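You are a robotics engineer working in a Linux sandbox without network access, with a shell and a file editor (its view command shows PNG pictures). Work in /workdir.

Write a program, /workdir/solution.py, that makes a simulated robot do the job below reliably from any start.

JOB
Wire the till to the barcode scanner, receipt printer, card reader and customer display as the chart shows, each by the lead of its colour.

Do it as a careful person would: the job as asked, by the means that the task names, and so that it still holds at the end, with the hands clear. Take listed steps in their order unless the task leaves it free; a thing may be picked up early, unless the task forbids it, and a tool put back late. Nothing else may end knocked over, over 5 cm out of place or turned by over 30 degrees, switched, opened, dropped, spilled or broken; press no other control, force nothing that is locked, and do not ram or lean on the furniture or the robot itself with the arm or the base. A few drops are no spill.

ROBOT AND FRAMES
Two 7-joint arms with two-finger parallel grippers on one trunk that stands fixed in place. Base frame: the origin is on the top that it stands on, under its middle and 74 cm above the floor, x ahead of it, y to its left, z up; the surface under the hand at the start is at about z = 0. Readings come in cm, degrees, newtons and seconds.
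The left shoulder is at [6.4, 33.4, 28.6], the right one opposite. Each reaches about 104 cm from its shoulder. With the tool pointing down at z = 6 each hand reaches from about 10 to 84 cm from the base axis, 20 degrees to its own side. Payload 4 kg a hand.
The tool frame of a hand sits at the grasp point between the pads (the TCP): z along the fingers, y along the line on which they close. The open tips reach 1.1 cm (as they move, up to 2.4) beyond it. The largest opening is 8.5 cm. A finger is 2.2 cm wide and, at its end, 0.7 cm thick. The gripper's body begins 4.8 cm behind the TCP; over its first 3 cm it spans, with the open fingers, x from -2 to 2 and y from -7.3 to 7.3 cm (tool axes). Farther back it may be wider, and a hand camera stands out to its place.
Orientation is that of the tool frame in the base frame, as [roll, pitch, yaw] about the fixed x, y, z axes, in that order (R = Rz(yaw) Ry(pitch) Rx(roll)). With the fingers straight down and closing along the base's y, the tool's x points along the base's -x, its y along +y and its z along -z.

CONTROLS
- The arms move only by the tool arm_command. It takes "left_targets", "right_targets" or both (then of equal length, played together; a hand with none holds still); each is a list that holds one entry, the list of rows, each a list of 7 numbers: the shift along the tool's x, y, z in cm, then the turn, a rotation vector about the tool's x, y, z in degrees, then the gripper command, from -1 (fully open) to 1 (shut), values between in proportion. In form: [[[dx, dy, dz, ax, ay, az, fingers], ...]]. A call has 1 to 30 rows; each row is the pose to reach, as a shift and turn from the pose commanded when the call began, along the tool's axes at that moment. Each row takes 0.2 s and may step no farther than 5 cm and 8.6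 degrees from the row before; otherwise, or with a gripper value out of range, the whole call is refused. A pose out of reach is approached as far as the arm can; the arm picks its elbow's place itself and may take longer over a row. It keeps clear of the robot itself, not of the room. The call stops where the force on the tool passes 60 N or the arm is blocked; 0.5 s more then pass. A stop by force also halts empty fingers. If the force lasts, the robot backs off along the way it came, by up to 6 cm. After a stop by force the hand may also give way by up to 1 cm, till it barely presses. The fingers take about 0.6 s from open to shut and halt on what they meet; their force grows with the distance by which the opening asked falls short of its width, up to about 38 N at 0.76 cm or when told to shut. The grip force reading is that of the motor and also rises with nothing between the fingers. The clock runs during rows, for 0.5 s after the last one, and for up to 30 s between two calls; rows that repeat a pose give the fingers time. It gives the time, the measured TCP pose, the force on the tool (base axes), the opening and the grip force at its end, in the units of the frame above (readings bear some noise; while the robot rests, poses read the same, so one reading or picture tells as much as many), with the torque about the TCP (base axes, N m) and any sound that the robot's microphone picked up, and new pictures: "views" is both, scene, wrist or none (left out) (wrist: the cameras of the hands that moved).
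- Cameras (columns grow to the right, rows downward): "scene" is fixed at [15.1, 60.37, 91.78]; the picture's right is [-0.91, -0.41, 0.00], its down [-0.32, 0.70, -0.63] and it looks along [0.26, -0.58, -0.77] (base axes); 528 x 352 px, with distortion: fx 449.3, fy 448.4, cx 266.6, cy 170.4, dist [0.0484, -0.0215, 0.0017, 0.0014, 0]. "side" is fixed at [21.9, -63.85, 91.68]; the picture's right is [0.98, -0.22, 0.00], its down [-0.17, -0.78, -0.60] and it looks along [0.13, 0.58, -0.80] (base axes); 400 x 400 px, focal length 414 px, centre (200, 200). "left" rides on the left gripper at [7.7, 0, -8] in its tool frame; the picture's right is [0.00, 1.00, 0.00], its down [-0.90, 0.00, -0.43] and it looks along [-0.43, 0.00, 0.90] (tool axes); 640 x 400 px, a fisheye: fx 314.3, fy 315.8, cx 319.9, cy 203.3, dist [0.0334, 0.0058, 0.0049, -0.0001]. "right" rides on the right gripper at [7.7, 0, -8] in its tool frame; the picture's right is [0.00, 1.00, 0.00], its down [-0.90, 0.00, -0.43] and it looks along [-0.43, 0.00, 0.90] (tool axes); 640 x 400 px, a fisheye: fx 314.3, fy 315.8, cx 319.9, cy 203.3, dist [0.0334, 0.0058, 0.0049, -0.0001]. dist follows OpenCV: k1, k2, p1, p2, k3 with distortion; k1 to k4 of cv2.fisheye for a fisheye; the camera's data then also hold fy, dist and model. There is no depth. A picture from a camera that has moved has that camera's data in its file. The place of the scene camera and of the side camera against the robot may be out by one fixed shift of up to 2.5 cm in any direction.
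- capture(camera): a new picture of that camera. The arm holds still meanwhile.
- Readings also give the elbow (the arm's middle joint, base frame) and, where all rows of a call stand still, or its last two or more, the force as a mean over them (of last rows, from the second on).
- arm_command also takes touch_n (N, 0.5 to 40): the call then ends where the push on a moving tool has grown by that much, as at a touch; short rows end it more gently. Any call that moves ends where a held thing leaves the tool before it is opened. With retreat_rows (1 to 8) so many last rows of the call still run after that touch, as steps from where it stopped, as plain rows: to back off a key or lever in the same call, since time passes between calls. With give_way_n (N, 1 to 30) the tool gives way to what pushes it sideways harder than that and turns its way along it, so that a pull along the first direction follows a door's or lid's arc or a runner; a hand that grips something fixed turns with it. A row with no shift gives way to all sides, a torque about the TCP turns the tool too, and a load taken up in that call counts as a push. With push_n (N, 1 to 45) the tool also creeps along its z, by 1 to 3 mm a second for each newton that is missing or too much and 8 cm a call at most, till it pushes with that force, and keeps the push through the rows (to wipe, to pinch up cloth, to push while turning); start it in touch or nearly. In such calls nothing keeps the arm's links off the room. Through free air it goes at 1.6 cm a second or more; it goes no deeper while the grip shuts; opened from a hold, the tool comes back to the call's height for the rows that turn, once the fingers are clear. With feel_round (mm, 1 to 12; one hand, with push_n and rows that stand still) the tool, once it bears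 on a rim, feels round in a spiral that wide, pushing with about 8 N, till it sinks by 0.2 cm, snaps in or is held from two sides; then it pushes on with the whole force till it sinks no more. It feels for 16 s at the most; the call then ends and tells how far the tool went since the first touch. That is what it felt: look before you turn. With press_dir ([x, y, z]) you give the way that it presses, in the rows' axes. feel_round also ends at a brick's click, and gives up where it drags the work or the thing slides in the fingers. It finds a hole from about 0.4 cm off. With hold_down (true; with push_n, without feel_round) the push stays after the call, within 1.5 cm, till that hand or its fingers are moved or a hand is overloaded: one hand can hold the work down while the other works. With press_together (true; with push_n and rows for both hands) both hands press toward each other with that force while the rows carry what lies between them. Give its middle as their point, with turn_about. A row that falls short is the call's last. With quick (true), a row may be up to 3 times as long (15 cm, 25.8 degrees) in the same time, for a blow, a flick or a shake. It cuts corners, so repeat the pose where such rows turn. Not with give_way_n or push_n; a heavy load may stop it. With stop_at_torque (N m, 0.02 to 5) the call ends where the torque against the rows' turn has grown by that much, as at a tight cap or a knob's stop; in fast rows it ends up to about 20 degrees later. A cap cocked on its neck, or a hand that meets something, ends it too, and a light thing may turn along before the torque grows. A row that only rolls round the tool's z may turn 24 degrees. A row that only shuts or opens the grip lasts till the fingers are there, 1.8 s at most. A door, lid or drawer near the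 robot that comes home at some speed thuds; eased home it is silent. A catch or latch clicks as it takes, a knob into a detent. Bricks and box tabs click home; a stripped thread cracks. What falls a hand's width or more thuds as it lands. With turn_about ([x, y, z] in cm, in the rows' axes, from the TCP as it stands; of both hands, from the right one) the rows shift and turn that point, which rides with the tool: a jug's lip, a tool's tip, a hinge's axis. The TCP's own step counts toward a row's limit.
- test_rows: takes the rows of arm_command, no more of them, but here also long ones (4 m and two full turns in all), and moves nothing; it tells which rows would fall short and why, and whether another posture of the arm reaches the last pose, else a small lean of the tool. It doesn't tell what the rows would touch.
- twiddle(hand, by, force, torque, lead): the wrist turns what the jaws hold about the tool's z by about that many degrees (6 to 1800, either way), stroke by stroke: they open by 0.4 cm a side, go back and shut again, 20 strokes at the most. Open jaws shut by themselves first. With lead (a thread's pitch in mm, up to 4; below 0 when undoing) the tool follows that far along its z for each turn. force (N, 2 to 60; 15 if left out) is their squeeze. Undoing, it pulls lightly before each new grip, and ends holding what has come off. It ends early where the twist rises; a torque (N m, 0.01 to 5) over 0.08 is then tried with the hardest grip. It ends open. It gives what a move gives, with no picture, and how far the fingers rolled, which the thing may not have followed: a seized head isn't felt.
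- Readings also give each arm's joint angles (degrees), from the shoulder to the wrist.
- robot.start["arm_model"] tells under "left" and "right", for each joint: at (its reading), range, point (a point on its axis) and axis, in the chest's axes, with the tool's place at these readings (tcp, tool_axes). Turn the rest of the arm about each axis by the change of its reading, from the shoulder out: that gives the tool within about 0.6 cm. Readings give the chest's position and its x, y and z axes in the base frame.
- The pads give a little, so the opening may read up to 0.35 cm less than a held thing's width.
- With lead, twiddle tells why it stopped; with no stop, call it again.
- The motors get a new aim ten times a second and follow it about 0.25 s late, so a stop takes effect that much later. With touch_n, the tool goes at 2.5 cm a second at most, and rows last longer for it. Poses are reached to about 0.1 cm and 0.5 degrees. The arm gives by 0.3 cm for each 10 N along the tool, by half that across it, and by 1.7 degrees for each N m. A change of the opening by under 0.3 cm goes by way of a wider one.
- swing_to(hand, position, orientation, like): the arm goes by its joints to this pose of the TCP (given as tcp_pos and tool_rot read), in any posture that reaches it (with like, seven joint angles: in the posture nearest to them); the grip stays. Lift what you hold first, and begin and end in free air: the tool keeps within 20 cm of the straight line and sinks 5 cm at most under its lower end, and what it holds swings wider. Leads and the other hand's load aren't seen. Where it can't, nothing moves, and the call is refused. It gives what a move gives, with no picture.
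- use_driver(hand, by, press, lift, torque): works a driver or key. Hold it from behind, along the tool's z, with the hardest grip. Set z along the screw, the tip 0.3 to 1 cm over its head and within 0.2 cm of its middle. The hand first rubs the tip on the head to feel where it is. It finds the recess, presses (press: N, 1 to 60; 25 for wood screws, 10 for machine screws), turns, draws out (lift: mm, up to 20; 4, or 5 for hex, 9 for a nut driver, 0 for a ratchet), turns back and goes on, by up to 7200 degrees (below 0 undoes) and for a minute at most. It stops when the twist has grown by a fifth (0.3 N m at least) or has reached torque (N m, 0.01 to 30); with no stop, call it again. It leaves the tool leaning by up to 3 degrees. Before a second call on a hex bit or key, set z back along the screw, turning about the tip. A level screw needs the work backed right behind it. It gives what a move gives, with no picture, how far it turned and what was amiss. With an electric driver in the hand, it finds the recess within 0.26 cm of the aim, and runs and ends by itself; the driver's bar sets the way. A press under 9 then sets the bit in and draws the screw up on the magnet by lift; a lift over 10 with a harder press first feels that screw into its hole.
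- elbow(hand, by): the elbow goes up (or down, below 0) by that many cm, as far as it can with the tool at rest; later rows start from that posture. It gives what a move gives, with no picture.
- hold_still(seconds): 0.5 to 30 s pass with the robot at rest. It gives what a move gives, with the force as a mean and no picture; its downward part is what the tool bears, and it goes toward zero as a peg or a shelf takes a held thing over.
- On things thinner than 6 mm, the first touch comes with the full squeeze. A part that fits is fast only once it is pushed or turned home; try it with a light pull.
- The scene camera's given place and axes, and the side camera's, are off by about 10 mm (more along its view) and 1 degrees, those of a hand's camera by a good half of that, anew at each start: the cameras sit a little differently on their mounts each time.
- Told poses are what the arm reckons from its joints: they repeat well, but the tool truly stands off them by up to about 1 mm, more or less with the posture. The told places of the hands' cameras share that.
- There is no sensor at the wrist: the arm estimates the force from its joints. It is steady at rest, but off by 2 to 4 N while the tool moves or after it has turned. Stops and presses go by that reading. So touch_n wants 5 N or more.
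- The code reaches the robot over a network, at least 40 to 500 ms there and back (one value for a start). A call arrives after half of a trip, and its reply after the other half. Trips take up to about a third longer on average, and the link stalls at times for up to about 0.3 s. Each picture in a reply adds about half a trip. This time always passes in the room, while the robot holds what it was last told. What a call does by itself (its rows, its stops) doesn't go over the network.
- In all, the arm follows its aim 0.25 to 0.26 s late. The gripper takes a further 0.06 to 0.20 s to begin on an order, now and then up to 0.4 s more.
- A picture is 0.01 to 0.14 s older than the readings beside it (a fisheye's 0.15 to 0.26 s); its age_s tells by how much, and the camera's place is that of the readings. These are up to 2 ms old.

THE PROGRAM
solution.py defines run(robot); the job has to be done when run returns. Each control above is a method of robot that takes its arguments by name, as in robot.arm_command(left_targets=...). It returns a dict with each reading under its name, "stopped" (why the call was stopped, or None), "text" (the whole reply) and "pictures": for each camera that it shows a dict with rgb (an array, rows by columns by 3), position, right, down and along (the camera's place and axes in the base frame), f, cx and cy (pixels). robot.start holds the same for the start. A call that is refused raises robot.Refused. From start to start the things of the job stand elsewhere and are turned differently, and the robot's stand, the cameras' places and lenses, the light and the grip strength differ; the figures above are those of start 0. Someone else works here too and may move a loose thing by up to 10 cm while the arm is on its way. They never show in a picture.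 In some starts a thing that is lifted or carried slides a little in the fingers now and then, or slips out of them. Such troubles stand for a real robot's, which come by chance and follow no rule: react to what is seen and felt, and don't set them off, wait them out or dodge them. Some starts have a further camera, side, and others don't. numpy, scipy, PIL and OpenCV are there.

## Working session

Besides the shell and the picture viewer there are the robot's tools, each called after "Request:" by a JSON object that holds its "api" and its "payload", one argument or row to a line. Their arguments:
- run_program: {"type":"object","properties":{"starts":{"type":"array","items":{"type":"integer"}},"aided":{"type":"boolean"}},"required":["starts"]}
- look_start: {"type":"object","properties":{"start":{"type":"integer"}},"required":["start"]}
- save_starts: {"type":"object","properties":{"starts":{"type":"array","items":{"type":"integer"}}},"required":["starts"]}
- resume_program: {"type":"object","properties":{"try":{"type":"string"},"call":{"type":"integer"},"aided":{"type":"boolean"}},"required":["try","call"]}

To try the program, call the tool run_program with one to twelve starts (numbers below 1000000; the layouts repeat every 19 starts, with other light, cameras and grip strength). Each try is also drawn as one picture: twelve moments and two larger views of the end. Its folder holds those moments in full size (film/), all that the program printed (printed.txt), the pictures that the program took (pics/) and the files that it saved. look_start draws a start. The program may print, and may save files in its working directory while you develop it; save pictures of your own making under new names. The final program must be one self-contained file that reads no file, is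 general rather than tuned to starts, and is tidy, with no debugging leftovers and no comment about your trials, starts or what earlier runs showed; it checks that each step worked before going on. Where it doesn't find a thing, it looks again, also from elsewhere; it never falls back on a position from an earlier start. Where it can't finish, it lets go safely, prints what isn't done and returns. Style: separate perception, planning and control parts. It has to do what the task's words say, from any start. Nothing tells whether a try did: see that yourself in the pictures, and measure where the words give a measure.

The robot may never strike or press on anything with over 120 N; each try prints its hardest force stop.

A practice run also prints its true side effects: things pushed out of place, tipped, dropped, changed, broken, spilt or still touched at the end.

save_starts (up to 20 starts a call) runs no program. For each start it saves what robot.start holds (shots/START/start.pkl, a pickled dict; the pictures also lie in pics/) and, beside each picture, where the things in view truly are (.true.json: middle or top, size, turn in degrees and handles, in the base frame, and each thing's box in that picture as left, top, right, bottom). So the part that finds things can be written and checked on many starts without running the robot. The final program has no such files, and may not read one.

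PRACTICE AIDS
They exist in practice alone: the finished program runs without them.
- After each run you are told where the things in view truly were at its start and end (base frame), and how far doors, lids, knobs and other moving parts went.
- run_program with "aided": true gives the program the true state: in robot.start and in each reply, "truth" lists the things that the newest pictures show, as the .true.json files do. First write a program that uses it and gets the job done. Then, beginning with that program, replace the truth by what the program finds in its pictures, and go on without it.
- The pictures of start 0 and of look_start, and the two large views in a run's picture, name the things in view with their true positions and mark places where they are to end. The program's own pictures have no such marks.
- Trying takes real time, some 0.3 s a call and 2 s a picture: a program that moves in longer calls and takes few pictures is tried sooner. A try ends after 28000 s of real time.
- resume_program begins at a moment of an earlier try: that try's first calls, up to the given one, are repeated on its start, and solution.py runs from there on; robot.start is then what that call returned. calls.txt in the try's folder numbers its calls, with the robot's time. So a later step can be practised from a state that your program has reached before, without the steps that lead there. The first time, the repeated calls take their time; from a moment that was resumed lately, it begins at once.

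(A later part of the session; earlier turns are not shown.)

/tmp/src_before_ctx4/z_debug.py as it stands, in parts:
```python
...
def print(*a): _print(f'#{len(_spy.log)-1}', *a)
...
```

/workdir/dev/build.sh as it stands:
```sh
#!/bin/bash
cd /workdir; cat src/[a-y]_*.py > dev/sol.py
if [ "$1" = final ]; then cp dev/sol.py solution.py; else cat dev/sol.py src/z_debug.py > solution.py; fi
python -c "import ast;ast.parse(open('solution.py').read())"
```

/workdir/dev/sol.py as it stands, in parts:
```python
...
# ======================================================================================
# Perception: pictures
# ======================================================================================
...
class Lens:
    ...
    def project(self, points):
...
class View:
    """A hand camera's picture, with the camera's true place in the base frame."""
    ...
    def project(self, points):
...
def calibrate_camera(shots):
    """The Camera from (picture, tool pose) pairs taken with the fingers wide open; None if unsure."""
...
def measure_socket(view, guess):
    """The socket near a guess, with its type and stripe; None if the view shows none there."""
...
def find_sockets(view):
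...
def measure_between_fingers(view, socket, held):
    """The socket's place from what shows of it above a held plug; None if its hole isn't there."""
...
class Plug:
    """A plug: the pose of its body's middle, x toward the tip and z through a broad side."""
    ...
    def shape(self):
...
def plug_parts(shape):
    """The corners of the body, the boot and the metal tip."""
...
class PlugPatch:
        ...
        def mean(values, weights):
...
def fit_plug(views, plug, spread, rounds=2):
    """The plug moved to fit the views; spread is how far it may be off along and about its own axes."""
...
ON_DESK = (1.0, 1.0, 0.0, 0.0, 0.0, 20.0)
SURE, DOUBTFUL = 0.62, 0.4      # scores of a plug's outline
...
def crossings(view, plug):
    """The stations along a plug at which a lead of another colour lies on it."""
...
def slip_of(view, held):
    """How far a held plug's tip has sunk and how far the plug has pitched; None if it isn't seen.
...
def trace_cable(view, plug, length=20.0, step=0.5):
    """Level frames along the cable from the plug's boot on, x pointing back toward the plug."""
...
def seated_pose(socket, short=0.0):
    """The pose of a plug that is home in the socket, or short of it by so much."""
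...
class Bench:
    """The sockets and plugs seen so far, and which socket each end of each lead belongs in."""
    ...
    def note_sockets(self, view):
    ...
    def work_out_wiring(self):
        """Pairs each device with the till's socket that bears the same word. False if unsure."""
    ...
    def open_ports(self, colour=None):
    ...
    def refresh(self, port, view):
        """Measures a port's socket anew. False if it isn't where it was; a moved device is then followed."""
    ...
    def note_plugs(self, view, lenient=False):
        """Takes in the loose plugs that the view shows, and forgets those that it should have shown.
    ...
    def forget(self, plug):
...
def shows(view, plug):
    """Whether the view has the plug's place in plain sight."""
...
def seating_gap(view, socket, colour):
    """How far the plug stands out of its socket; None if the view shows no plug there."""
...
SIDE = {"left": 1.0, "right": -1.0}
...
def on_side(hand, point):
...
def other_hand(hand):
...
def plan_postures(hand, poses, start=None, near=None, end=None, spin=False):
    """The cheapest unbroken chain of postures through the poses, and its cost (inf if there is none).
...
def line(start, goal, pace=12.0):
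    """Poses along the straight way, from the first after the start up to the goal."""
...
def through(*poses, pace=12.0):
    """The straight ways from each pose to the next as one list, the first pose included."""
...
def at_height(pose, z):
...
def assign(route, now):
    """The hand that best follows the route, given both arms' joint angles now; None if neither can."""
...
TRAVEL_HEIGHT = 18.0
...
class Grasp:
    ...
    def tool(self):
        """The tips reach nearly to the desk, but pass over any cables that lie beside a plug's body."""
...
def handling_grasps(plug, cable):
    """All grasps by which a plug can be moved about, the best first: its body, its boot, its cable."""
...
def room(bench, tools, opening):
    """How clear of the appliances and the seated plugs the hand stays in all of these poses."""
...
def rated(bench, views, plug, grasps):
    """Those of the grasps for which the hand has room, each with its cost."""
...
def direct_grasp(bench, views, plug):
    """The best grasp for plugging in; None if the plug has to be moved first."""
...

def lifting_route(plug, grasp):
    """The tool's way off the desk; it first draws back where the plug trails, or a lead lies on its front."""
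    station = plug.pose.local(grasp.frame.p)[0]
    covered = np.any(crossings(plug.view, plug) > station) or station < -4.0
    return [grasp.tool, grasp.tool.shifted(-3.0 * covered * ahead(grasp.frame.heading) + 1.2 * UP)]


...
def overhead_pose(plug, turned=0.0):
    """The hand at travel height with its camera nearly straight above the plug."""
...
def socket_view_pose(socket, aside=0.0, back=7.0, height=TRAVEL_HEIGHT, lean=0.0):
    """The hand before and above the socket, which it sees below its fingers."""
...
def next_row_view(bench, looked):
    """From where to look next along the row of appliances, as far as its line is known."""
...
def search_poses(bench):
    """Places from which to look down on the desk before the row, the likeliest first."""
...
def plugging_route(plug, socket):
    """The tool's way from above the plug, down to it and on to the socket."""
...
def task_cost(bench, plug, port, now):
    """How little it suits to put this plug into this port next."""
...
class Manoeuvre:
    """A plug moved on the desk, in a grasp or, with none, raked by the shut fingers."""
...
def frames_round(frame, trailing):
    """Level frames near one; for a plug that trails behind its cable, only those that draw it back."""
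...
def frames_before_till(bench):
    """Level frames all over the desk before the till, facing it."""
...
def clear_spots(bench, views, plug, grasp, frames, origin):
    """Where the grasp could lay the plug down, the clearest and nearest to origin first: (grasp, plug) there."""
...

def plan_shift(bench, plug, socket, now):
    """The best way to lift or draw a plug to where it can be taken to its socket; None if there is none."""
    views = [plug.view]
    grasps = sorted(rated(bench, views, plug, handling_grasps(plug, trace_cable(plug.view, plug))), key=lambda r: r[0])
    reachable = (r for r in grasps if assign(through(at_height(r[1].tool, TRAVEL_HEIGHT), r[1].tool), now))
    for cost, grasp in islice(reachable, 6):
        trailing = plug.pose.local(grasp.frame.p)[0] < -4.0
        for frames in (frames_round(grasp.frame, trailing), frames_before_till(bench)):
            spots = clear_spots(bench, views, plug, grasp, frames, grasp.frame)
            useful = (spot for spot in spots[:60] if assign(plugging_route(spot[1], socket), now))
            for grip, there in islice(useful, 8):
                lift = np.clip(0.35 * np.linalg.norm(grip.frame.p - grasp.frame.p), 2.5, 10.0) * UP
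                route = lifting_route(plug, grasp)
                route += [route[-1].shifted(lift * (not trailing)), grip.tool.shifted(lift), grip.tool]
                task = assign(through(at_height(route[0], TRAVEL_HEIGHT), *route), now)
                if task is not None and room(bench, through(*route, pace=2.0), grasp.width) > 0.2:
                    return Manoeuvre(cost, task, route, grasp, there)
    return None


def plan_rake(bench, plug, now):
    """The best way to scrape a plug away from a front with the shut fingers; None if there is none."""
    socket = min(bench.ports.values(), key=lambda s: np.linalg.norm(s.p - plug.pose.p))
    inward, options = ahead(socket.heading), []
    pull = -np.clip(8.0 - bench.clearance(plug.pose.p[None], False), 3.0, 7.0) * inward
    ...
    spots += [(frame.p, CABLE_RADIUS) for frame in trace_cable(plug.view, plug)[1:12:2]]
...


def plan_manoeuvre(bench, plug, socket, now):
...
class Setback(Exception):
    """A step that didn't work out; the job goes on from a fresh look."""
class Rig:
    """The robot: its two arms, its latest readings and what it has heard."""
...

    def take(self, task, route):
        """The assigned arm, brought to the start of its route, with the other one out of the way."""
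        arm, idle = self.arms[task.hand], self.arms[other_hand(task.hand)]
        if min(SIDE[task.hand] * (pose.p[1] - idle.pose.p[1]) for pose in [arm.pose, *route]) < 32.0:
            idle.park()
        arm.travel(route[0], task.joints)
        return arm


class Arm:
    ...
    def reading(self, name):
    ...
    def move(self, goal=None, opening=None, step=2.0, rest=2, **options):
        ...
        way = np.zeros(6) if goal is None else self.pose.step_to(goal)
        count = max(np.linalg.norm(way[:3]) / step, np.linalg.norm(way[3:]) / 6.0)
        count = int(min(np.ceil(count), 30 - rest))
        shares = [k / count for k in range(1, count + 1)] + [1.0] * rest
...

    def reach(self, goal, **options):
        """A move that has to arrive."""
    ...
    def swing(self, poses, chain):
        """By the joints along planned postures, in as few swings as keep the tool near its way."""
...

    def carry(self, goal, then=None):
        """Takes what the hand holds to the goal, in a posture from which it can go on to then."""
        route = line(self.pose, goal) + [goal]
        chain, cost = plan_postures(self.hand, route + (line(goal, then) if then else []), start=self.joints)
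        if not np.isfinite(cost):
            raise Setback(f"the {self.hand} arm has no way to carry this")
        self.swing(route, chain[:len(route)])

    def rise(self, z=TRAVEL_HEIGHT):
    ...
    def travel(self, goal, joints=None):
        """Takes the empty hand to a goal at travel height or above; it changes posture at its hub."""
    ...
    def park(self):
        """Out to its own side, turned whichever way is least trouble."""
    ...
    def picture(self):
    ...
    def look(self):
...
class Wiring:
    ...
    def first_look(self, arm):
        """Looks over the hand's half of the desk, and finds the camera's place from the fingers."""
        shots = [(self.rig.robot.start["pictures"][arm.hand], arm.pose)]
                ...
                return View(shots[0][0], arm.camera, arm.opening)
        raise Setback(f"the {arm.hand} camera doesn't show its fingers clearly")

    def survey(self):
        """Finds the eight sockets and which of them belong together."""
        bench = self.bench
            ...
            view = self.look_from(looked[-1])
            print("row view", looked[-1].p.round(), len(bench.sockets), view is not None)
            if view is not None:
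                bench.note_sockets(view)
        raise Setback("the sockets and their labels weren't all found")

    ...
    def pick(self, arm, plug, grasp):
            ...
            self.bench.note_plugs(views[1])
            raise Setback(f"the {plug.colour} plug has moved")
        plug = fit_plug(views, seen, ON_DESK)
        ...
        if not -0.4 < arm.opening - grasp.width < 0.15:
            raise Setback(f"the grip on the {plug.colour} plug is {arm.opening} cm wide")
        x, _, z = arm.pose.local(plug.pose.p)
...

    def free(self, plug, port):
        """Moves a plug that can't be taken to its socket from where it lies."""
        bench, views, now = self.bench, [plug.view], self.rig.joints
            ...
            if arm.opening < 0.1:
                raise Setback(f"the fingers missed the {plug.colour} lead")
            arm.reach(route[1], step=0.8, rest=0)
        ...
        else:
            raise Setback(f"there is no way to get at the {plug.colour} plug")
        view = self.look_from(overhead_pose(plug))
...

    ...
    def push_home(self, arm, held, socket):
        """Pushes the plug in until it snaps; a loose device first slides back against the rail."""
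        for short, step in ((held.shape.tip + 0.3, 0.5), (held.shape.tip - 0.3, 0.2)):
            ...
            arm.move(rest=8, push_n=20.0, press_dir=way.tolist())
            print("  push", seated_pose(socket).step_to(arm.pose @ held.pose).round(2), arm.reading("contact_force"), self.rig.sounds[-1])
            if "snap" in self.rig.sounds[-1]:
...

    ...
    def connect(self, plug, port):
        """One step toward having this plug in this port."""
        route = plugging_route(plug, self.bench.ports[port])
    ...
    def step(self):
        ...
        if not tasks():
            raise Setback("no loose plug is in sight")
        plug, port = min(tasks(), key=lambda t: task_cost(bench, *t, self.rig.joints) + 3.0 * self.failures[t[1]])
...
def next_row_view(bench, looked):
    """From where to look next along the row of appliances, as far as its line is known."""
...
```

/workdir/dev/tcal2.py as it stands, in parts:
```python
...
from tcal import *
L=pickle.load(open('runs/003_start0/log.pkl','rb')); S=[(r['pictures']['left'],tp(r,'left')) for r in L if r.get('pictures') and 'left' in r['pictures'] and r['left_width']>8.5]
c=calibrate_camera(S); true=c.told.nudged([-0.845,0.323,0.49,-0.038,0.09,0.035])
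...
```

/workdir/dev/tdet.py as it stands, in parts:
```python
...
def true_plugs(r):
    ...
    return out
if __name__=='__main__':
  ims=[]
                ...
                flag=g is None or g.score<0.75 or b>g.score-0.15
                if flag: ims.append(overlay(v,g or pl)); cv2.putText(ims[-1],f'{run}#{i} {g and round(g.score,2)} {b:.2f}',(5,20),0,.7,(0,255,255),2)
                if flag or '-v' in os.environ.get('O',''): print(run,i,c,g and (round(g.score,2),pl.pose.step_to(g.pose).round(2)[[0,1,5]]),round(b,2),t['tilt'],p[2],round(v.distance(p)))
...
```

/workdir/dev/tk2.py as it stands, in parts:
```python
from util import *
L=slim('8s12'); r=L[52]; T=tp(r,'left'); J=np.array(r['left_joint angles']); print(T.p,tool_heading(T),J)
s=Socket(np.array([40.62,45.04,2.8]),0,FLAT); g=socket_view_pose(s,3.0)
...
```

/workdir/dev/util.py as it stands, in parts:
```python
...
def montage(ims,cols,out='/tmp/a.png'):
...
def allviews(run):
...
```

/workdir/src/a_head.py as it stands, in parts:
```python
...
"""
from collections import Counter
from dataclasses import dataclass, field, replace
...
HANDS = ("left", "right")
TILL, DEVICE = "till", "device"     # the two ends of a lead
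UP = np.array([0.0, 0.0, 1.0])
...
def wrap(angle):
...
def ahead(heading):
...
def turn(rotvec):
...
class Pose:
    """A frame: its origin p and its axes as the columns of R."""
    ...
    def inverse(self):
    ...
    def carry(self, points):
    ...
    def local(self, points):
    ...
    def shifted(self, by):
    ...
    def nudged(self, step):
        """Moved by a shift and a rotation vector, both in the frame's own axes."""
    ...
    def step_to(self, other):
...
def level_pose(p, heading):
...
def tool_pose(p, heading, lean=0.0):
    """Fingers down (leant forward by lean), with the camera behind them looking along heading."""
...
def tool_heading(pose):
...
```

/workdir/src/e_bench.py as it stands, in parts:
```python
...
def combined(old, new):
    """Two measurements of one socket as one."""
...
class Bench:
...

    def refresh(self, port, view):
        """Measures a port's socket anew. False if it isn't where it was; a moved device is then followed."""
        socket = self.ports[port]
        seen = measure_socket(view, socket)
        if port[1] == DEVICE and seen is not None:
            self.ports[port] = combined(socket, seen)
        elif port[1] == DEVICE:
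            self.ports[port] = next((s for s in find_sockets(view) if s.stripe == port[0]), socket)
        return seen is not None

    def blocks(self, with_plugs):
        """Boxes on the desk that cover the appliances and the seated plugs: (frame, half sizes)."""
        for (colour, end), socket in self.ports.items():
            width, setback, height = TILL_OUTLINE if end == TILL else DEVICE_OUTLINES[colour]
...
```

```bash
cd /workdir; python - <<'E'
s=open('src/g_grasps.py').read()
a=s.index("def plan_shift"); b=s.index("def plan_rake")
s=s[:a]+'''def plan_shift(bench, plug, socket, now):
    """The best way to lift a plug to where it can be taken to its socket, or to draw it clear by its cable."""
    views = [plug.view]
    grasps = sorted(rated(bench, views, plug, handling_grasps(plug, trace_cable(plug.view, plug))), key=lambda r: r[0])
    reachable = (r for r in grasps if assign(through(at_height(r[1].tool, TRAVEL_HEIGHT), r[1].tool), now))
    for cost, grasp in islice(reachable, 6):
        trailing = trails(plug, grasp)
        for frames in [frames_round(grasp.frame, trailing)] + [frames_before_till(bench)] * (not trailing):
            spots = clear_spots(bench, views, plug, grasp, frames, grasp.frame)
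            useful = (spot for spot in spots[:60] if trailing or assign(plugging_route(spot[1], socket), now))
            for grip, there in islice(useful, 8):
                route, lift = lifting_route(plug, grasp), 2.0 * UP
                if not trailing:
                    lift = np.clip(0.35 * np.linalg.norm(grip.frame.p - grasp.frame.p), 3.0, 10.0) * UP
                    route.append(route[-1].shifted(lift - UP))
                route += [grip.tool.shifted(lift), grip.tool]
                task = assign(through(at_height(route[0], TRAVEL_HEIGHT), *route), now)
                if task is not None and room(bench, through(*route, pace=2.0), grasp.width) > 0.2:
                    return Manoeuvre(cost, task, route, grasp, there)
    return None


'''+s[b:]
a=s.index("def lifting_route"); b=s.index("# =====",a)
s=s[:a]+'''def trails(plug, grasp):
    """Whether the grasp is so far back on the cable that the plug hangs loose from it."""
    return np.linalg.norm(grasp.frame.p - plug.pose.p) > 4.0


def lifting_route(plug, grasp):
    """The tool's way off the desk; it first draws back where the plug trails, or a lead lies on its front."""
    draw = trails(plug, grasp) or np.any(crossings(plug.view, plug) > plug.pose.local(grasp.frame.p)[0])
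    return [grasp.tool, grasp.tool.shifted(-3.0 * draw * ahead(grasp.frame.heading) + 1.2 * UP)]


'''+s[b:]
open('src/g_grasps.py','w').write(s)

s=open('src/h_arms.py').read()
s=s.replace('''    def take(self, task, route):
        """The assigned arm, brought to the start of its route, with the other one out of the way."""
        arm, idle = self.arms[task.hand], self.arms[other_hand(task.hand)]
        if min(SIDE[task.hand] * (pose.p[1] - idle.pose.p[1]) for pose in [arm.pose, *route]) < 32.0:
            idle.park()
        arm.travel(route[0], task.joints)
        return arm
''','''    def take(self, task):
        """The assigned arm, brought to the start of its route, with the other one out of the way."""
        arm, idle = self.arms[task.hand], self.arms[other_hand(task.hand)]
        if min(SIDE[task.hand] * (pose.p[1] - idle.pose.p[1]) for pose in [arm.pose, *task.route]) < 32.0:
            idle.park()
        arm.travel(task.route[0], task.joints)
        return arm

    def look_from(self, *poses):
        """A view from the first of the poses that a hand can get to; None if there is no such pose."""
        task = next(filter(None, (assign([pose], self.joints) for pose in poses)), None)
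        return None if task is None else self.take(task).look()
''')
s=s.replace('''        count = max(np.linalg.norm(way[:3]) / step, np.linalg.norm(way[3:]) / 6.0)
''','''        count = max(np.linalg.norm(way[:3]) / step, np.linalg.norm(way[3:]) / 6.0, goal is not None)
''')
s=s.replace('''    def carry(self, goal, then=None):
        """Takes what the hand holds to the goal, in a posture from which it can go on to then."""
        route = line(self.pose, goal) + [goal]
        chain, cost = plan_postures(self.hand, route + (line(goal, then) if then else []), start=self.joints)
        if not np.isfinite(cost):
            raise Setback(f"the {self.hand} arm has no way to carry this")
        self.swing(route, chain[:len(route)])
''','''    def carry(self, goals, then):
        """Takes what the hand holds to the first goal from which it can go on to then."""
        for goal in goals:
            route = line(self.pose, goal) + [goal]
            chain, cost = plan_postures(self.hand, route + line(goal, then), start=self.joints)
            if np.isfinite(cost):
                return self.swing(route, chain[:len(route)])
        self.reach(goals[0], step=3.0)

    def close_on(self, grasp):
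        """Comes down round what the grasp is for, and shuts the fingers on it."""
        self.reach(at_height(grasp.tool, 6.0), opening=grasp.opening, step=3.0)
        self.move(grasp.tool, step=0.5, touch_n=10.0)
        if self.pose.p[2] > grasp.tool.p[2] + 0.45:
            raise Setback(f"the {self.hand} fingers came down on something")
        self.move(opening=0.0, rest=1)

    def holds(self, width):
        return abs(self.opening - width) < 0.14

    def release(self):
        self.move(opening=self.opening + 1.2, rest=1)
''')
open('src/h_arms.py','w').write(s)
E
cat > src/i_job.py <<'E'

# ======================================================================================
# Control: the job
# ======================================================================================

MOST_STEPS = 34
MOST_SINK, MOST_PITCH = 0.6, 6.0        # how far a plug may have slipped in the fingers and still go in


@dataclass
class Load:
    """What a hand holds: the plug and the grasp as they were on the desk, and the plug in the tool frame."""
    arm: Arm
    plug: Plug
    grasp: Grasp
    in_hand: Pose


class Wiring:
    def __init__(self, robot):
        self.rig, self.bench = Rig(robot), Bench()
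        self.failures = Counter()
        self.load = None

    # ---- finding things ----

    def first_look(self, arm):
        """Looks over the hand's half of the desk, and finds the camera's place from the fingers."""
        shots = [(self.rig.robot.start["pictures"][arm.hand], arm.pose)]
        for place in ((30.0, 22.0, 24.0), (26.0, 26.0, 20.0), (30.0, 18.0, 30.0)):
            arm.travel(tool_pose(on_side(arm.hand, place), 0.0, 8.0))
            shots.insert(0, (arm.picture(), arm.pose))
            arm.camera = calibrate_camera(shots)
            if arm.camera is not None:
                return View(shots[0][0], arm.camera, arm.opening)
        raise Setback(f"the {arm.hand} camera doesn't show its fingers clearly")

    def survey(self):
        """Finds the eight sockets and which of them belong together."""
        bench, looked = self.bench, []
        for arm in sorted(self.rig.arms.values(), key=lambda arm: abs(arm.pose.p[1])):
            view = self.first_look(arm)
            bench.note_sockets(view)
            bench.note_plugs(view)
        while not bench.work_out_wiring():
            if len(looked) == 16:
                raise Setback("the sockets and their labels weren't all found")
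            looked.append(next_row_view(bench, looked))
            view = self.rig.look_from(looked[-1])
            print("row view", looked[-1].p.round(), len(bench.sockets), view is not None)
            if view is not None:
                bench.note_sockets(view)

    def search(self, colours):
        """Looks over the desk until a plug of one of the colours is found, at last a doubtful one."""
        bench, views = self.bench, []

        def found():
            return any(plug.colour in colours for plug in bench.plugs)

        for pose in search_poses(bench):
            view = None if found() else self.rig.look_from(pose)
            if view is not None:
                print("search", colours, pose.p.round())
                bench.note_plugs(view)
                views.append(view)
        for view in views:
            if not found():
                bench.note_plugs(view, lenient=True)

    def look_again(self, plug, view):
        """The plug as the view shows it; None if it is no longer there."""
        if view is not None:
            self.bench.note_plugs(view)
        same = (seen for seen in self.bench.plugs if seen.colour == plug.colour and seen.view is view
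                and np.linalg.norm(seen.pose.p - plug.pose.p) < 2.5
                and abs(wrap(seen.pose.heading - plug.pose.heading)) < 25.0)
        seen = min(same, key=lambda seen: np.linalg.norm(seen.pose.p - plug.pose.p), default=None)
        if seen is None:
            self.bench.plugs = [other for other in self.bench.plugs if other is not plug]
            print("  stale", [(p.pose.p.round(1), round(p.pose.heading), round(p.score, 2)) for p in self.bench.plugs if p.colour == plug.colour])
        return seen

    def check_port(self, port, view):
        """Reopens a port if the view shows that its plug isn't home."""
        socket = self.bench.ports[port]
        if view is not None and shows(view, Plug(port[0], seated_pose(socket))):
            gap = seating_gap(view, socket, port[0])
            print("  check", port, gap and round(gap, 2))
            if gap is None and self.bench.refresh(port, view):
                self.bench.filled.discard(port)
            return gap is not None and gap < 0.65
        return False

    def check_ports(self):
        """Looks at all plugged ports; gives those that weren't seen to hold their plug."""
        unsure = set(self.bench.filled)
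        for port, aside in product(sorted(unsure, key=lambda port: self.bench.ports[port].p[1]), (0.0, 8.0, -8.0)):
            if port in unsure & self.bench.filled:
                view = self.rig.look_from(socket_view_pose(self.bench.ports[port], aside, 6.0, 20.0, -8.0))
                unsure = {other for other in unsure if not self.check_port(other, view)}
        return unsure

    # ---- taking a plug and laying it down ----

    def grip(self, arm, plug, grasp):
        """Shuts the fingers in the grasp, and checks by their width that they hold what they should."""
        self.bench.tried.append(grasp.frame.p)
        arm.close_on(grasp)
        print("  grip", plug.pose.step_to(grasp.frame).round(1)[[0, 1, 5]], round(grasp.opening, 2), round(grasp.crowding, 2), "width", arm.opening)
        if arm.opening < 0.1:
            raise Setback(f"the fingers missed the {plug.colour} lead")
        x, _, z = arm.pose.local(plug.pose.p)
        self.load = Load(arm, plug, grasp, Pose(np.array([x, 0.0, z]), turn([0.0, 180.0, 0.0])))

    def pick(self, arm, plug, grasp):
        """Lifts the plug by its body after a closer look. False if that look calls for a new plan."""
        arm.reach(at_height(grasp.tool, 8.5), opening=grasp.opening)
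        views = [plug.view, arm.look()]
        seen = fit_plug(views[1:], plug, ON_DESK)
        if seen.score < DOUBTFUL or np.linalg.norm(seen.pose.p - plug.pose.p) > 0.8:
            self.bench.note_plugs(views[1])
            raise Setback(f"the {plug.colour} plug has moved")
        both = fit_plug(views, seen, ON_DESK)
        lie = fit_plug(views, both, (1.0, 1.0, 0.5, 0.0 if plug.shape.round else 20.0, 20.0, 20.0))
        print("  lie", both.pose.step_to(lie.pose).round(2), round(both.score, 2), round(lie.score, 2), plug.pose.step_to(both.pose).round(2))
        across = plug.pose.step_to(both.pose) * (0.3, 1, 0, 0, 0, 1)
        plug = replace(plug, pose=plug.pose.nudged(across))
        grasp = direct_grasp(self.bench, views, plug) or grasp
        self.grip(arm, plug, grasp)
        if not arm.holds(grasp.width):
            self.load = None
            raise Setback(f"the grip on the {plug.colour} plug is {arm.opening} cm wide")
        self.bench.tried.pop()
        self.bench.forget(plug)
        arm.reach(lifting_route(plug, grasp)[1], step=0.8, rest=0)
        arm.reach(at_height(arm.pose, 12.0), rest=0)

    def set_down(self, tool, plug):
        """Lowers the load to the tool's pose or until it touches, and notes where the plug should now lie."""
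        arm, self.load = self.load.arm, None
        arm.move(tool.shifted(0.1 * UP), step=0.6, touch_n=8.0)
        arm.release()
        self.bench.plugs.append(replace(plug, twin=None, score=SURE + 0.1))

    def put_away(self):
        """Lays the load down on a clear spot near the hand."""
        arm, plug, grasp = self.load.arm, self.load.plug, self.load.grasp
        arm.rise()
        below = level_pose(arm.pose.p * (1, 1, 0), tool_heading(arm.pose))
        for grip, there in clear_spots(self.bench, [arm.look()], plug, grasp, [below] + frames_round(below, False), below)[:20]:
            route = [at_height(grip.tool, TRAVEL_HEIGHT), at_height(grip.tool, 5.0)]
            if np.isfinite(plan_postures(arm.hand, through(arm.pose, *route), start=arm.joints)[1]):
                print("  put away", there.pose.p.round(1))
                for pose in route:
                    arm.reach(pose, rest=0)
                return self.set_down(grip.tool, there)

    def let_go(self):
        """Lays down whatever a hand still holds, and lifts both hands clear."""
        if self.load is not None and self.load.arm.opening > 0.15:
            with suppress(Setback):
                self.put_away()
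        self.load = None
        for arm in self.rig.arms.values():
            if arm.asked_opening == 0.0:
                if arm.opening > 0.15 and arm.pose.p[2] > 3.5:
                    arm.move(at_height(arm.pose, 2.7), step=1.0, touch_n=8.0)
                arm.release()
            arm.rise()

    def rake(self, arm, start, end):
        self.bench.tried.append(start.p)
        arm.reach(start.shifted(2.5 * UP), opening=0.0, step=3.0)
        arm.move(start, step=0.4, touch_n=6.0)
        arm.move(at_height(end, min(arm.pose.p[2], end.p[2] + 0.3)), step=0.6, touch_n=15.0)
        arm.move(arm.pose.shifted(0.4 * (start.p - end.p) / np.linalg.norm(start.p - end.p)), rest=0)
        arm.move(at_height(arm.pose, 8.0), opening=0.5, rest=0)

    def free(self, plug, port):
        """Moves a plug that can't be taken to its socket from where it lies."""
        move = plan_manoeuvre(self.bench, plug, self.bench.ports[port], self.rig.joints)
        if move is None:
            self.bench.forget(plug)
            raise Setback(f"there is no way to get at the {plug.colour} plug")
        print("  shift" if move.grasp else "  rake", round(move.cost, 2), move.route[0].p.round(1), move.route[-1].p.round(1), move.task.hand, round(plug.score, 2))
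        arm = self.rig.take(move.task)
        if move.grasp is None:
            self.rake(arm, *move.route)
            self.bench.forget(plug)
            self.bench.plugs.append(move.result)
        else:
            self.grip(arm, plug, move.grasp)
            self.bench.forget(plug)
            if not all(arm.move(pose, step=1.0, rest=0, touch_n=12.0) for pose in move.route[1:-1]):
                raise Setback(f"the {plug.colour} lead is caught")
            self.set_down(move.route[-1], move.result)

    # ---- plugging in ----

    def sight_socket(self, port):
        """Carries the plug to where the hand sees its socket, and measures that anew."""
        arm = self.load.arm
        side = np.copysign(7.0, seated_pose(self.bench.ports[port]).local(arm.pose.p)[1])
        for aside, back, height in ((side, 7.0, TRAVEL_HEIGHT), (-side, 7.0, TRAVEL_HEIGHT), (side, 14.0, 22.0)):
            socket = self.bench.ports[port]
            arm.carry([socket_view_pose(socket, y, back, height) for y in (aside, -aside, 0.0)],
                      then=seated_pose(socket) @ self.load.in_hand.inverse())
            ok = self.bench.refresh(port, arm.look())
            print("  sight", ok, socket.p.round(2), round(socket.heading, 1), self.bench.ports[port].p.round(2), round(self.bench.ports[port].heading, 1))
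            if ok:
                return

    def line_up(self, socket):
        """Brings the plug before the socket, and from there measures the hole and how the plug sits."""
        load, arm, plug = self.load, self.load.arm, self.load.plug
        arm.reach(seated_pose(socket, 3.5).shifted(6.0 * UP) @ load.in_hand.inverse(), step=3.0, rest=0)
        front = seated_pose(socket, plug.shape.tip + 1.4) @ load.in_hand.inverse()
        arm.reach(front.nudged([0.0, 0.3 * arm.camera.true.p[1], 0.0, 0.0, 0.0, 0.0]), step=1.0, touch_n=15.0)
        view = arm.look()
        slip = slip_of(view, replace(plug, pose=load.in_hand)) if arm.holds(load.grasp.width) else None
        print("  slip", slip and np.round(slip, 2), arm.opening)
        if slip is None or abs(slip[0]) > MOST_SINK or abs(slip[1]) > MOST_PITCH:
            raise Setback(f"the {plug.colour} plug has slipped in the fingers")
        load.in_hand = load.in_hand.shifted((slip[0] - np.clip(slip[0], -0.06, 0.06)) * UP)
        seen = measure_between_fingers(view, socket, replace(plug, pose=view.tool @ load.in_hand))
        print("  line up", seen and seated_pose(socket).step_to(seated_pose(seen)).round(2))
        if seen is None:
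            raise Setback(f"the {plug.colour} plug's socket isn't where it was")
        return seen

    def push_home(self, socket):
        """Pushes the plug in until it snaps; a loose device first slides back against the rail."""
        arm, in_hand, tip = self.load.arm, self.load.in_hand, socket.shape.tip
        heard, way = len(self.rig.sounds), arm.pose.R.T @ ahead(socket.heading)
        for short, step in ((tip + 0.3, 0.5), (tip - 0.3, 0.2)):
            arm.move(seated_pose(socket, short) @ in_hand.inverse(), step=step)
        pushes = [{"push_n": 20.0}] * 2 + [{"push_n": 24.0, "feel_round": 4.0}, {"push_n": 26.0}]
        while pushes and seated_pose(socket).local((arm.pose @ in_hand).p)[0] < 3.5:
            before = arm.pose
            arm.move(rest=8, press_dir=way.tolist(), **pushes[0])
            print("  push", pushes[0], seated_pose(socket).step_to(arm.pose @ in_hand).round(2), arm.reading("contact_force"), self.rig.sounds[-1])
            if any("snap" in sound for sound in self.rig.sounds[heard:]):
                return True
            if (arm.pose.p - before.p) @ ahead(socket.heading) < 0.5:
                pushes.pop(0)
        return False

    def plug_in(self, port):
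        bench, arm = self.bench, self.load.arm
        self.sight_socket(port)
        socket = self.line_up(bench.ports[port])
        if not self.push_home(socket):
            arm.move(arm.pose.shifted(-4.0 * ahead(socket.heading)), step=0.6)
            raise Setback(f"the {port[0]} plug didn't go home in the {port[1]}")
        if port[1] == DEVICE:
            slid = (arm.pose @ self.load.in_hand).p - seated_pose(socket).p
            bench.ports[port] = replace(socket, p=socket.p + slid * (1, 1, 0))
        bench.filled.add(port)
        self.load = None
        arm.release()
        arm.move(arm.pose.shifted(6.0 * UP - 0.8 * ahead(socket.heading)), rest=0)
        arm.move(socket_view_pose(socket, 0.0, 9.0, 22.0, -8.0), step=4.0, rest=0)
        view = arm.look()
        self.check_port(port, view)
        bench.note_plugs(view)

    # ---- the whole ----

    def connect(self, plug, port):
        """One step toward having this plug in this port."""
        task = assign(plugging_route(plug, self.bench.ports[port]), self.rig.joints)
        print(port, plug.pose.p.round(1), round(plug.pose.heading), round(plug.score, 2), task and (task.hand, round(task.cost, 1)))
        arm = task and self.rig.take(task)
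        view = arm.look() if arm else self.rig.look_from(*(overhead_pose(plug, turned) for turned in (0, 90, -90, 180)))
        plug = self.look_again(plug, view)
        if plug is None:
            return
        grasp = arm and direct_grasp(self.bench, [view], plug)
        if grasp is None:
            self.free(plug, port)
        else:
            self.pick(arm, plug, grasp)
            self.plug_in(port)

    def step(self):
        """Goes on with the port that suits best; a lead that is half done comes first."""
        bench = self.bench
        wanted = {colour for colour, _ in bench.open_ports()}
        half_done = {colour for colour in wanted if len(bench.open_ports(colour)) == 1 and not self.failures[colour]}
        self.search(half_done or wanted)
        tasks = [(plug, port) for plug in bench.plugs for port in bench.open_ports(plug.colour)]
        self.failures.update(half_done - {plug.colour for plug in bench.plugs})
        if not tasks:
            self.failures["search"] += 1
            raise Setback("no loose plug is in sight")
        plug, port = min(tasks, key=lambda t: task_cost(bench, *t, self.rig.joints) + 3.0 * self.failures[t[1]])
        try:
            self.connect(plug, port)
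        except Setback:
            self.failures[port] += 1
            raise

    def work(self):
        """Does the job; gives the ports that aren't known to hold their plug."""
        self.survey()
        for port, s in self.bench.ports.items():
            print(port, s.p.round(2), round(s.heading, 1), round(s.error, 2))
        for _ in range(MOST_STEPS):
            try:
                if self.bench.open_ports():
                    self.step()
                else:
                    unsure = self.check_ports()
                    if not self.bench.open_ports():
                        return sorted(unsure)
            except Setback as setback:
                print("  SETBACK", setback)
                self.let_go()
                if self.failures["search"] > 1:
                    break
        return self.bench.open_ports()


def run(robot):
    job = Wiring(robot)
    try:
        missing = [f"the {colour} lead isn't seen to be home in the {end}" for colour, end in job.work()]
    except Setback as setback:
        missing = [str(setback)]
    with suppress(Setback):
        job.let_go()
    print("Not done: " + "; ".join(missing) if missing else "All four leads are plugged in at both ends.")
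E
sed -i 's/^from collections import Counter/from collections import Counter\nfrom contextlib import suppress/' src/a_head.py; dev/build.sh; python -m pyflakes dev/sol.py 2>&1 | head
```

```text
python3.13: No module named pyflakes
```

```bash
cd /workdir; python - <<'E'
s=open('src/e_bench.py').read()
a=s.index("    def refresh"); b=s.index("    def blocks")
s=s[:a]+'''    def refresh(self, port, view):
        """Measures a port's socket anew. False if it isn't where it was; a moved device is then followed."""
        socket = self.ports[port]
        seen = measure_socket(view, socket)
        if seen is not None and port[1] == TILL:
            self.ports[port] = replace(combined(socket, seen), heading=socket.heading)
        elif seen is not None:
            self.ports[port] = combined(socket, seen) if np.linalg.norm(seen.p - socket.p) < 0.4 else seen
        elif port[1] == DEVICE:
            self.ports[port] = next((s for s in find_sockets(view) if s.stripe == port[0]), socket)
        return seen is not None

'''+s[b:]
open('src/e_bench.py','w').write(s)
E
dev/build.sh
cat > dev/tplan.py <<'E'
from util import *
from tdet import true_plugs
# tplan.py run calls... : what would be planned for each plug shown in those views
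def bench_for(L,V,upto=22):
    b=Bench()
    for i,v in V.items():
        if 0<i<=upto: b.note_sockets(v)
    assert b.work_out_wiring(); return b
def set_filled(b,L,i):
    b.filled=set()
    for r in L[:i+1]:
        for c,p,t in true_plugs(r):
            if abs(p[2]-2.8)<0.15 and t['tilt']<3 and min(r['left_width'],r['right_width'])>2:
                port=min([(c,TILL),(c,DEVICE)],key=lambda q:np.linalg.norm(b.ports[q].p-p))
                if np.linalg.norm(b.ports[port].p-p)<3: b.filled.add(port)
def draw_grasp(im,v,g,col,k=1.5):
    for s in(-1,1):
        q=g.frame.carry([(x,s*y,0.3) for x,y in((-1.1,g.opening/2),(1.1,g.opening/2),(1.1,g.opening/2+.75),(-1.1,g.opening/2+.75))])
        cv2.polylines(im,[((v.project(q)+0.5)*k*16-8).astype(np.int32)],True,col,1,cv2.LINE_AA,4)
def draw_plug(im,v,p,col,k=1.5):
    for part in plug_parts(p.shape):
        cv2.polylines(im,[cv2.convexHull(((v.project(p.pose.carry(part))+0.5)*k*16-8).astype(np.int32))],True,col,1,cv2.LINE_AA,4)
if __name__=='__main__':
    ims=[]
    for arg in sys.argv[1:]:
        run,ids=arg.split(':'); L,V=allviews(run); b=bench_for(L,V)
        for i in map(int,ids.split(',')):
            v=V[i]; set_filled(b,L,i); b.plugs=[]; b.note_plugs(v,True)
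            now={h:np.array(L[i][h+'_joint angles']) for h in HANDS}
            p=min(b.plugs,key=lambda p:np.linalg.norm(p.pose.p-v.tool.carry([4,0,17])))
            port=b.open_ports(p.colour)[-1]; t=time.time()
            task=assign(plugging_route(p,b.ports[port]),now); g=task and direct_grasp(b,[v],p)
            m=None if g else plan_manoeuvre(b,p,b.ports[port],now)
            print(run,i,port,p.pose.p.round(1),round(p.score,2),task and task.hand,'direct' if g else '',g and (p.pose.local(g.frame.p)[0].round(2),round(g.opening,2),round(g.crowding,2)),m and ('shift' if m.grasp else 'rake',round(m.cost,2),m.grasp and p.pose.local(m.grasp.frame.p)[0].round(1),m.task.hand,m.route[-1].p.round(1)),round(time.time()-t,1))
            im=cv2.resize((255*(v.rgb[...,::-1]/255)**.8).astype(np.uint8),None,fx=1.5,fy=1.5,interpolation=cv2.INTER_CUBIC)
            if g: draw_grasp(im,v,g,(255,255,255))
            if m:
                if m.grasp: draw_grasp(im,v,m.grasp,(255,255,0))
                draw_plug(im,v,m.result,(255,0,255))
            im=im[::-1,::-1][180:,250:710].copy(); cv2.putText(im,f'{run}#{i}',(5,18),0,0.6,(0,255,255),2); ims.append(im)
    montage(ims,4)
E
python dev/tplan.py 8s12:136,171,189,248 8s2:100,130,138,151,193,237,252 8s5:44,140,238,406,419
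```

```text
Traceback (most recent call last):
  File "/workdir/dev/tplan.py", line 32, in <module>
    task=assign(plugging_route(p,b.ports[port]),now); g=task and direct_grasp(b,[v],p)
                                                                 ~~~~~~~~~~~~^^^^^^^^^
  File "/workdir/dev/sol.py", line 1218, in direct_grasp
    cost, grasp = min(rated(bench, views, plug, body_grasps(plug)), key=lambda r: r[0], default=(np.inf, None))
                  ~~~^^^^^^^^^^^^^^^^^^^^^^^^^^^^^^^^^^^^^^^^^^^^^^^^^^^^^^^^^^^^^^^^^^^^^^^^^^^^^^^^^^^^^^^^^^
  File "/workdir/dev/sol.py", line 1206, in rated
    others, across = neighbours(bench, plug), plug.pose.carry(grid(crossings(views[0], plug), [0.0], [0.0]))
                     ~~~~~~~~~~^^^^^^^^^^^^^
  File "/workdir/dev/sol.py", line 1173, in neighbours
    points += [other.pose.carry(part * share + part.mean(axis=0) * (1.0 - share))
                                                                    ~~~~^~~~~~~
TypeError: unsupported operand type(s) for -: 'float' and 'tuple'
```

```bash
cd /workdir; python - <<'E'
s=open('src/g_grasps.py').read()
s=s.replace('''            points += [other.pose.carry(part * share + part.mean(axis=0) * (1.0 - share))
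                       for part in plug_parts(other.shape) for share in ((1, 1, 1), (0.3, 1, 1))]''','''            body, boot, tip = plug_parts(other.shape)
            points.append(other.pose.carry(np.concatenate([body, body * (0.3, 1.0, 1.0), boot, tip])))''')
open('src/g_grasps.py','w').write(s)
E
dev/build.sh; python dev/tplan.py 8s12:136,171,189,248 8s2:100,130,138,151,193,237,252 8s5:44,140,238,406,419
```

```text
8s12 136 ('yellow', 'device') [33.8 18.8  0.6] 0.93 left direct (np.float64(-1.0), 2.45, np.float64(1.06)) None 0.1
8s12 171 ('green', 'device') [39.1 24.7  0.6] 0.95 right direct (np.float64(-0.35), 1.95, np.float64(0.98)) None 0.1
8s12 189 ('blue', 'device') [29.1 10.5  0.7] 0.97 right  None ('shift', np.float64(0.1), np.float64(-2.9), 'right', array([34.7, 12.5,  2.4])) 1.1
8s12 248 ('yellow', 'device') [42.3 32.9  0.6] 0.75 left  None ('shift', 0.07, np.float64(-2.9), 'left', array([36. , 27.9,  2.4])) 1.3
8s2 100 ('green', 'device') [44.7 17.9  0.6] 0.94 right  None ('rake', np.float64(0.59), None, 'left', array([46.4, 26.6,  2.6])) 1.0
8s2 130 ('green', 'device') [40.7 22.1  0.6] 0.95 left direct (np.float64(-0.35), 2.8, np.float64(0.0)) None 0.1
8s2 138 ('red', 'device') [33.8 24.6  0.6] 0.93 left  None ('shift', np.float64(0.2), np.float64(-5.9), 'right', array([17.7, 19.6,  2.4])) 0.6
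8s2 151 ('red', 'device') [31.5 21.8  0.6] 0.93 left  None ('shift', 0.07, np.float64(-2.9), 'left', array([39.4, 25.2,  2.4])) 2.0
8s2 193 ('red', 'device') [32.9 21.5  0.6] 0.72 left direct (np.float64(-0.1), 3.3, np.float64(2.21)) None 0.1
8s2 237 ('blue', 'device') [47.3 34.   0.7] 0.96 left direct (np.float64(-0.1), 2.35, np.float64(0.89)) None 0.1
8s2 252 ('blue', 'device') [46.3 30.4  0.7] 0.96 left direct (np.float64(-1.3), 3.2, np.float64(1.22)) None 0.1
8s5 44 ('yellow', 'device') [28.2 25.5  0.6] 0.94 None  None ('shift', np.float64(0.08), np.float64(-1.3), 'right', array([26.8, 19.2,  2.8])) 2.3
8s5 140 ('green', 'device') [38.1 18.4  0.6] 0.95 right  None ('shift', 0.09, np.float64(-3.4), 'right', array([32.3, 17.5,  2.4])) 0.5
8s5 238 ('red', 'device') [22.1  3.3  0.6] 0.95 left  None ('shift', 0.08, np.float64(-2.9), 'left', array([18.6, -2.5,  2.4])) 0.7
8s5 406 ('red', 'device') [22.1  3.3  0.6] 0.94 left  None ('shift', 0.09, np.float64(-3.4), 'left', array([18.7, -2.7,  2.4])) 0.7
8s5 419 ('red', 'device') [20.9  3.5  0.6] 0.87 left direct (np.float64(-0.1), 2.45, np.float64(0.84)) None 0.1
```

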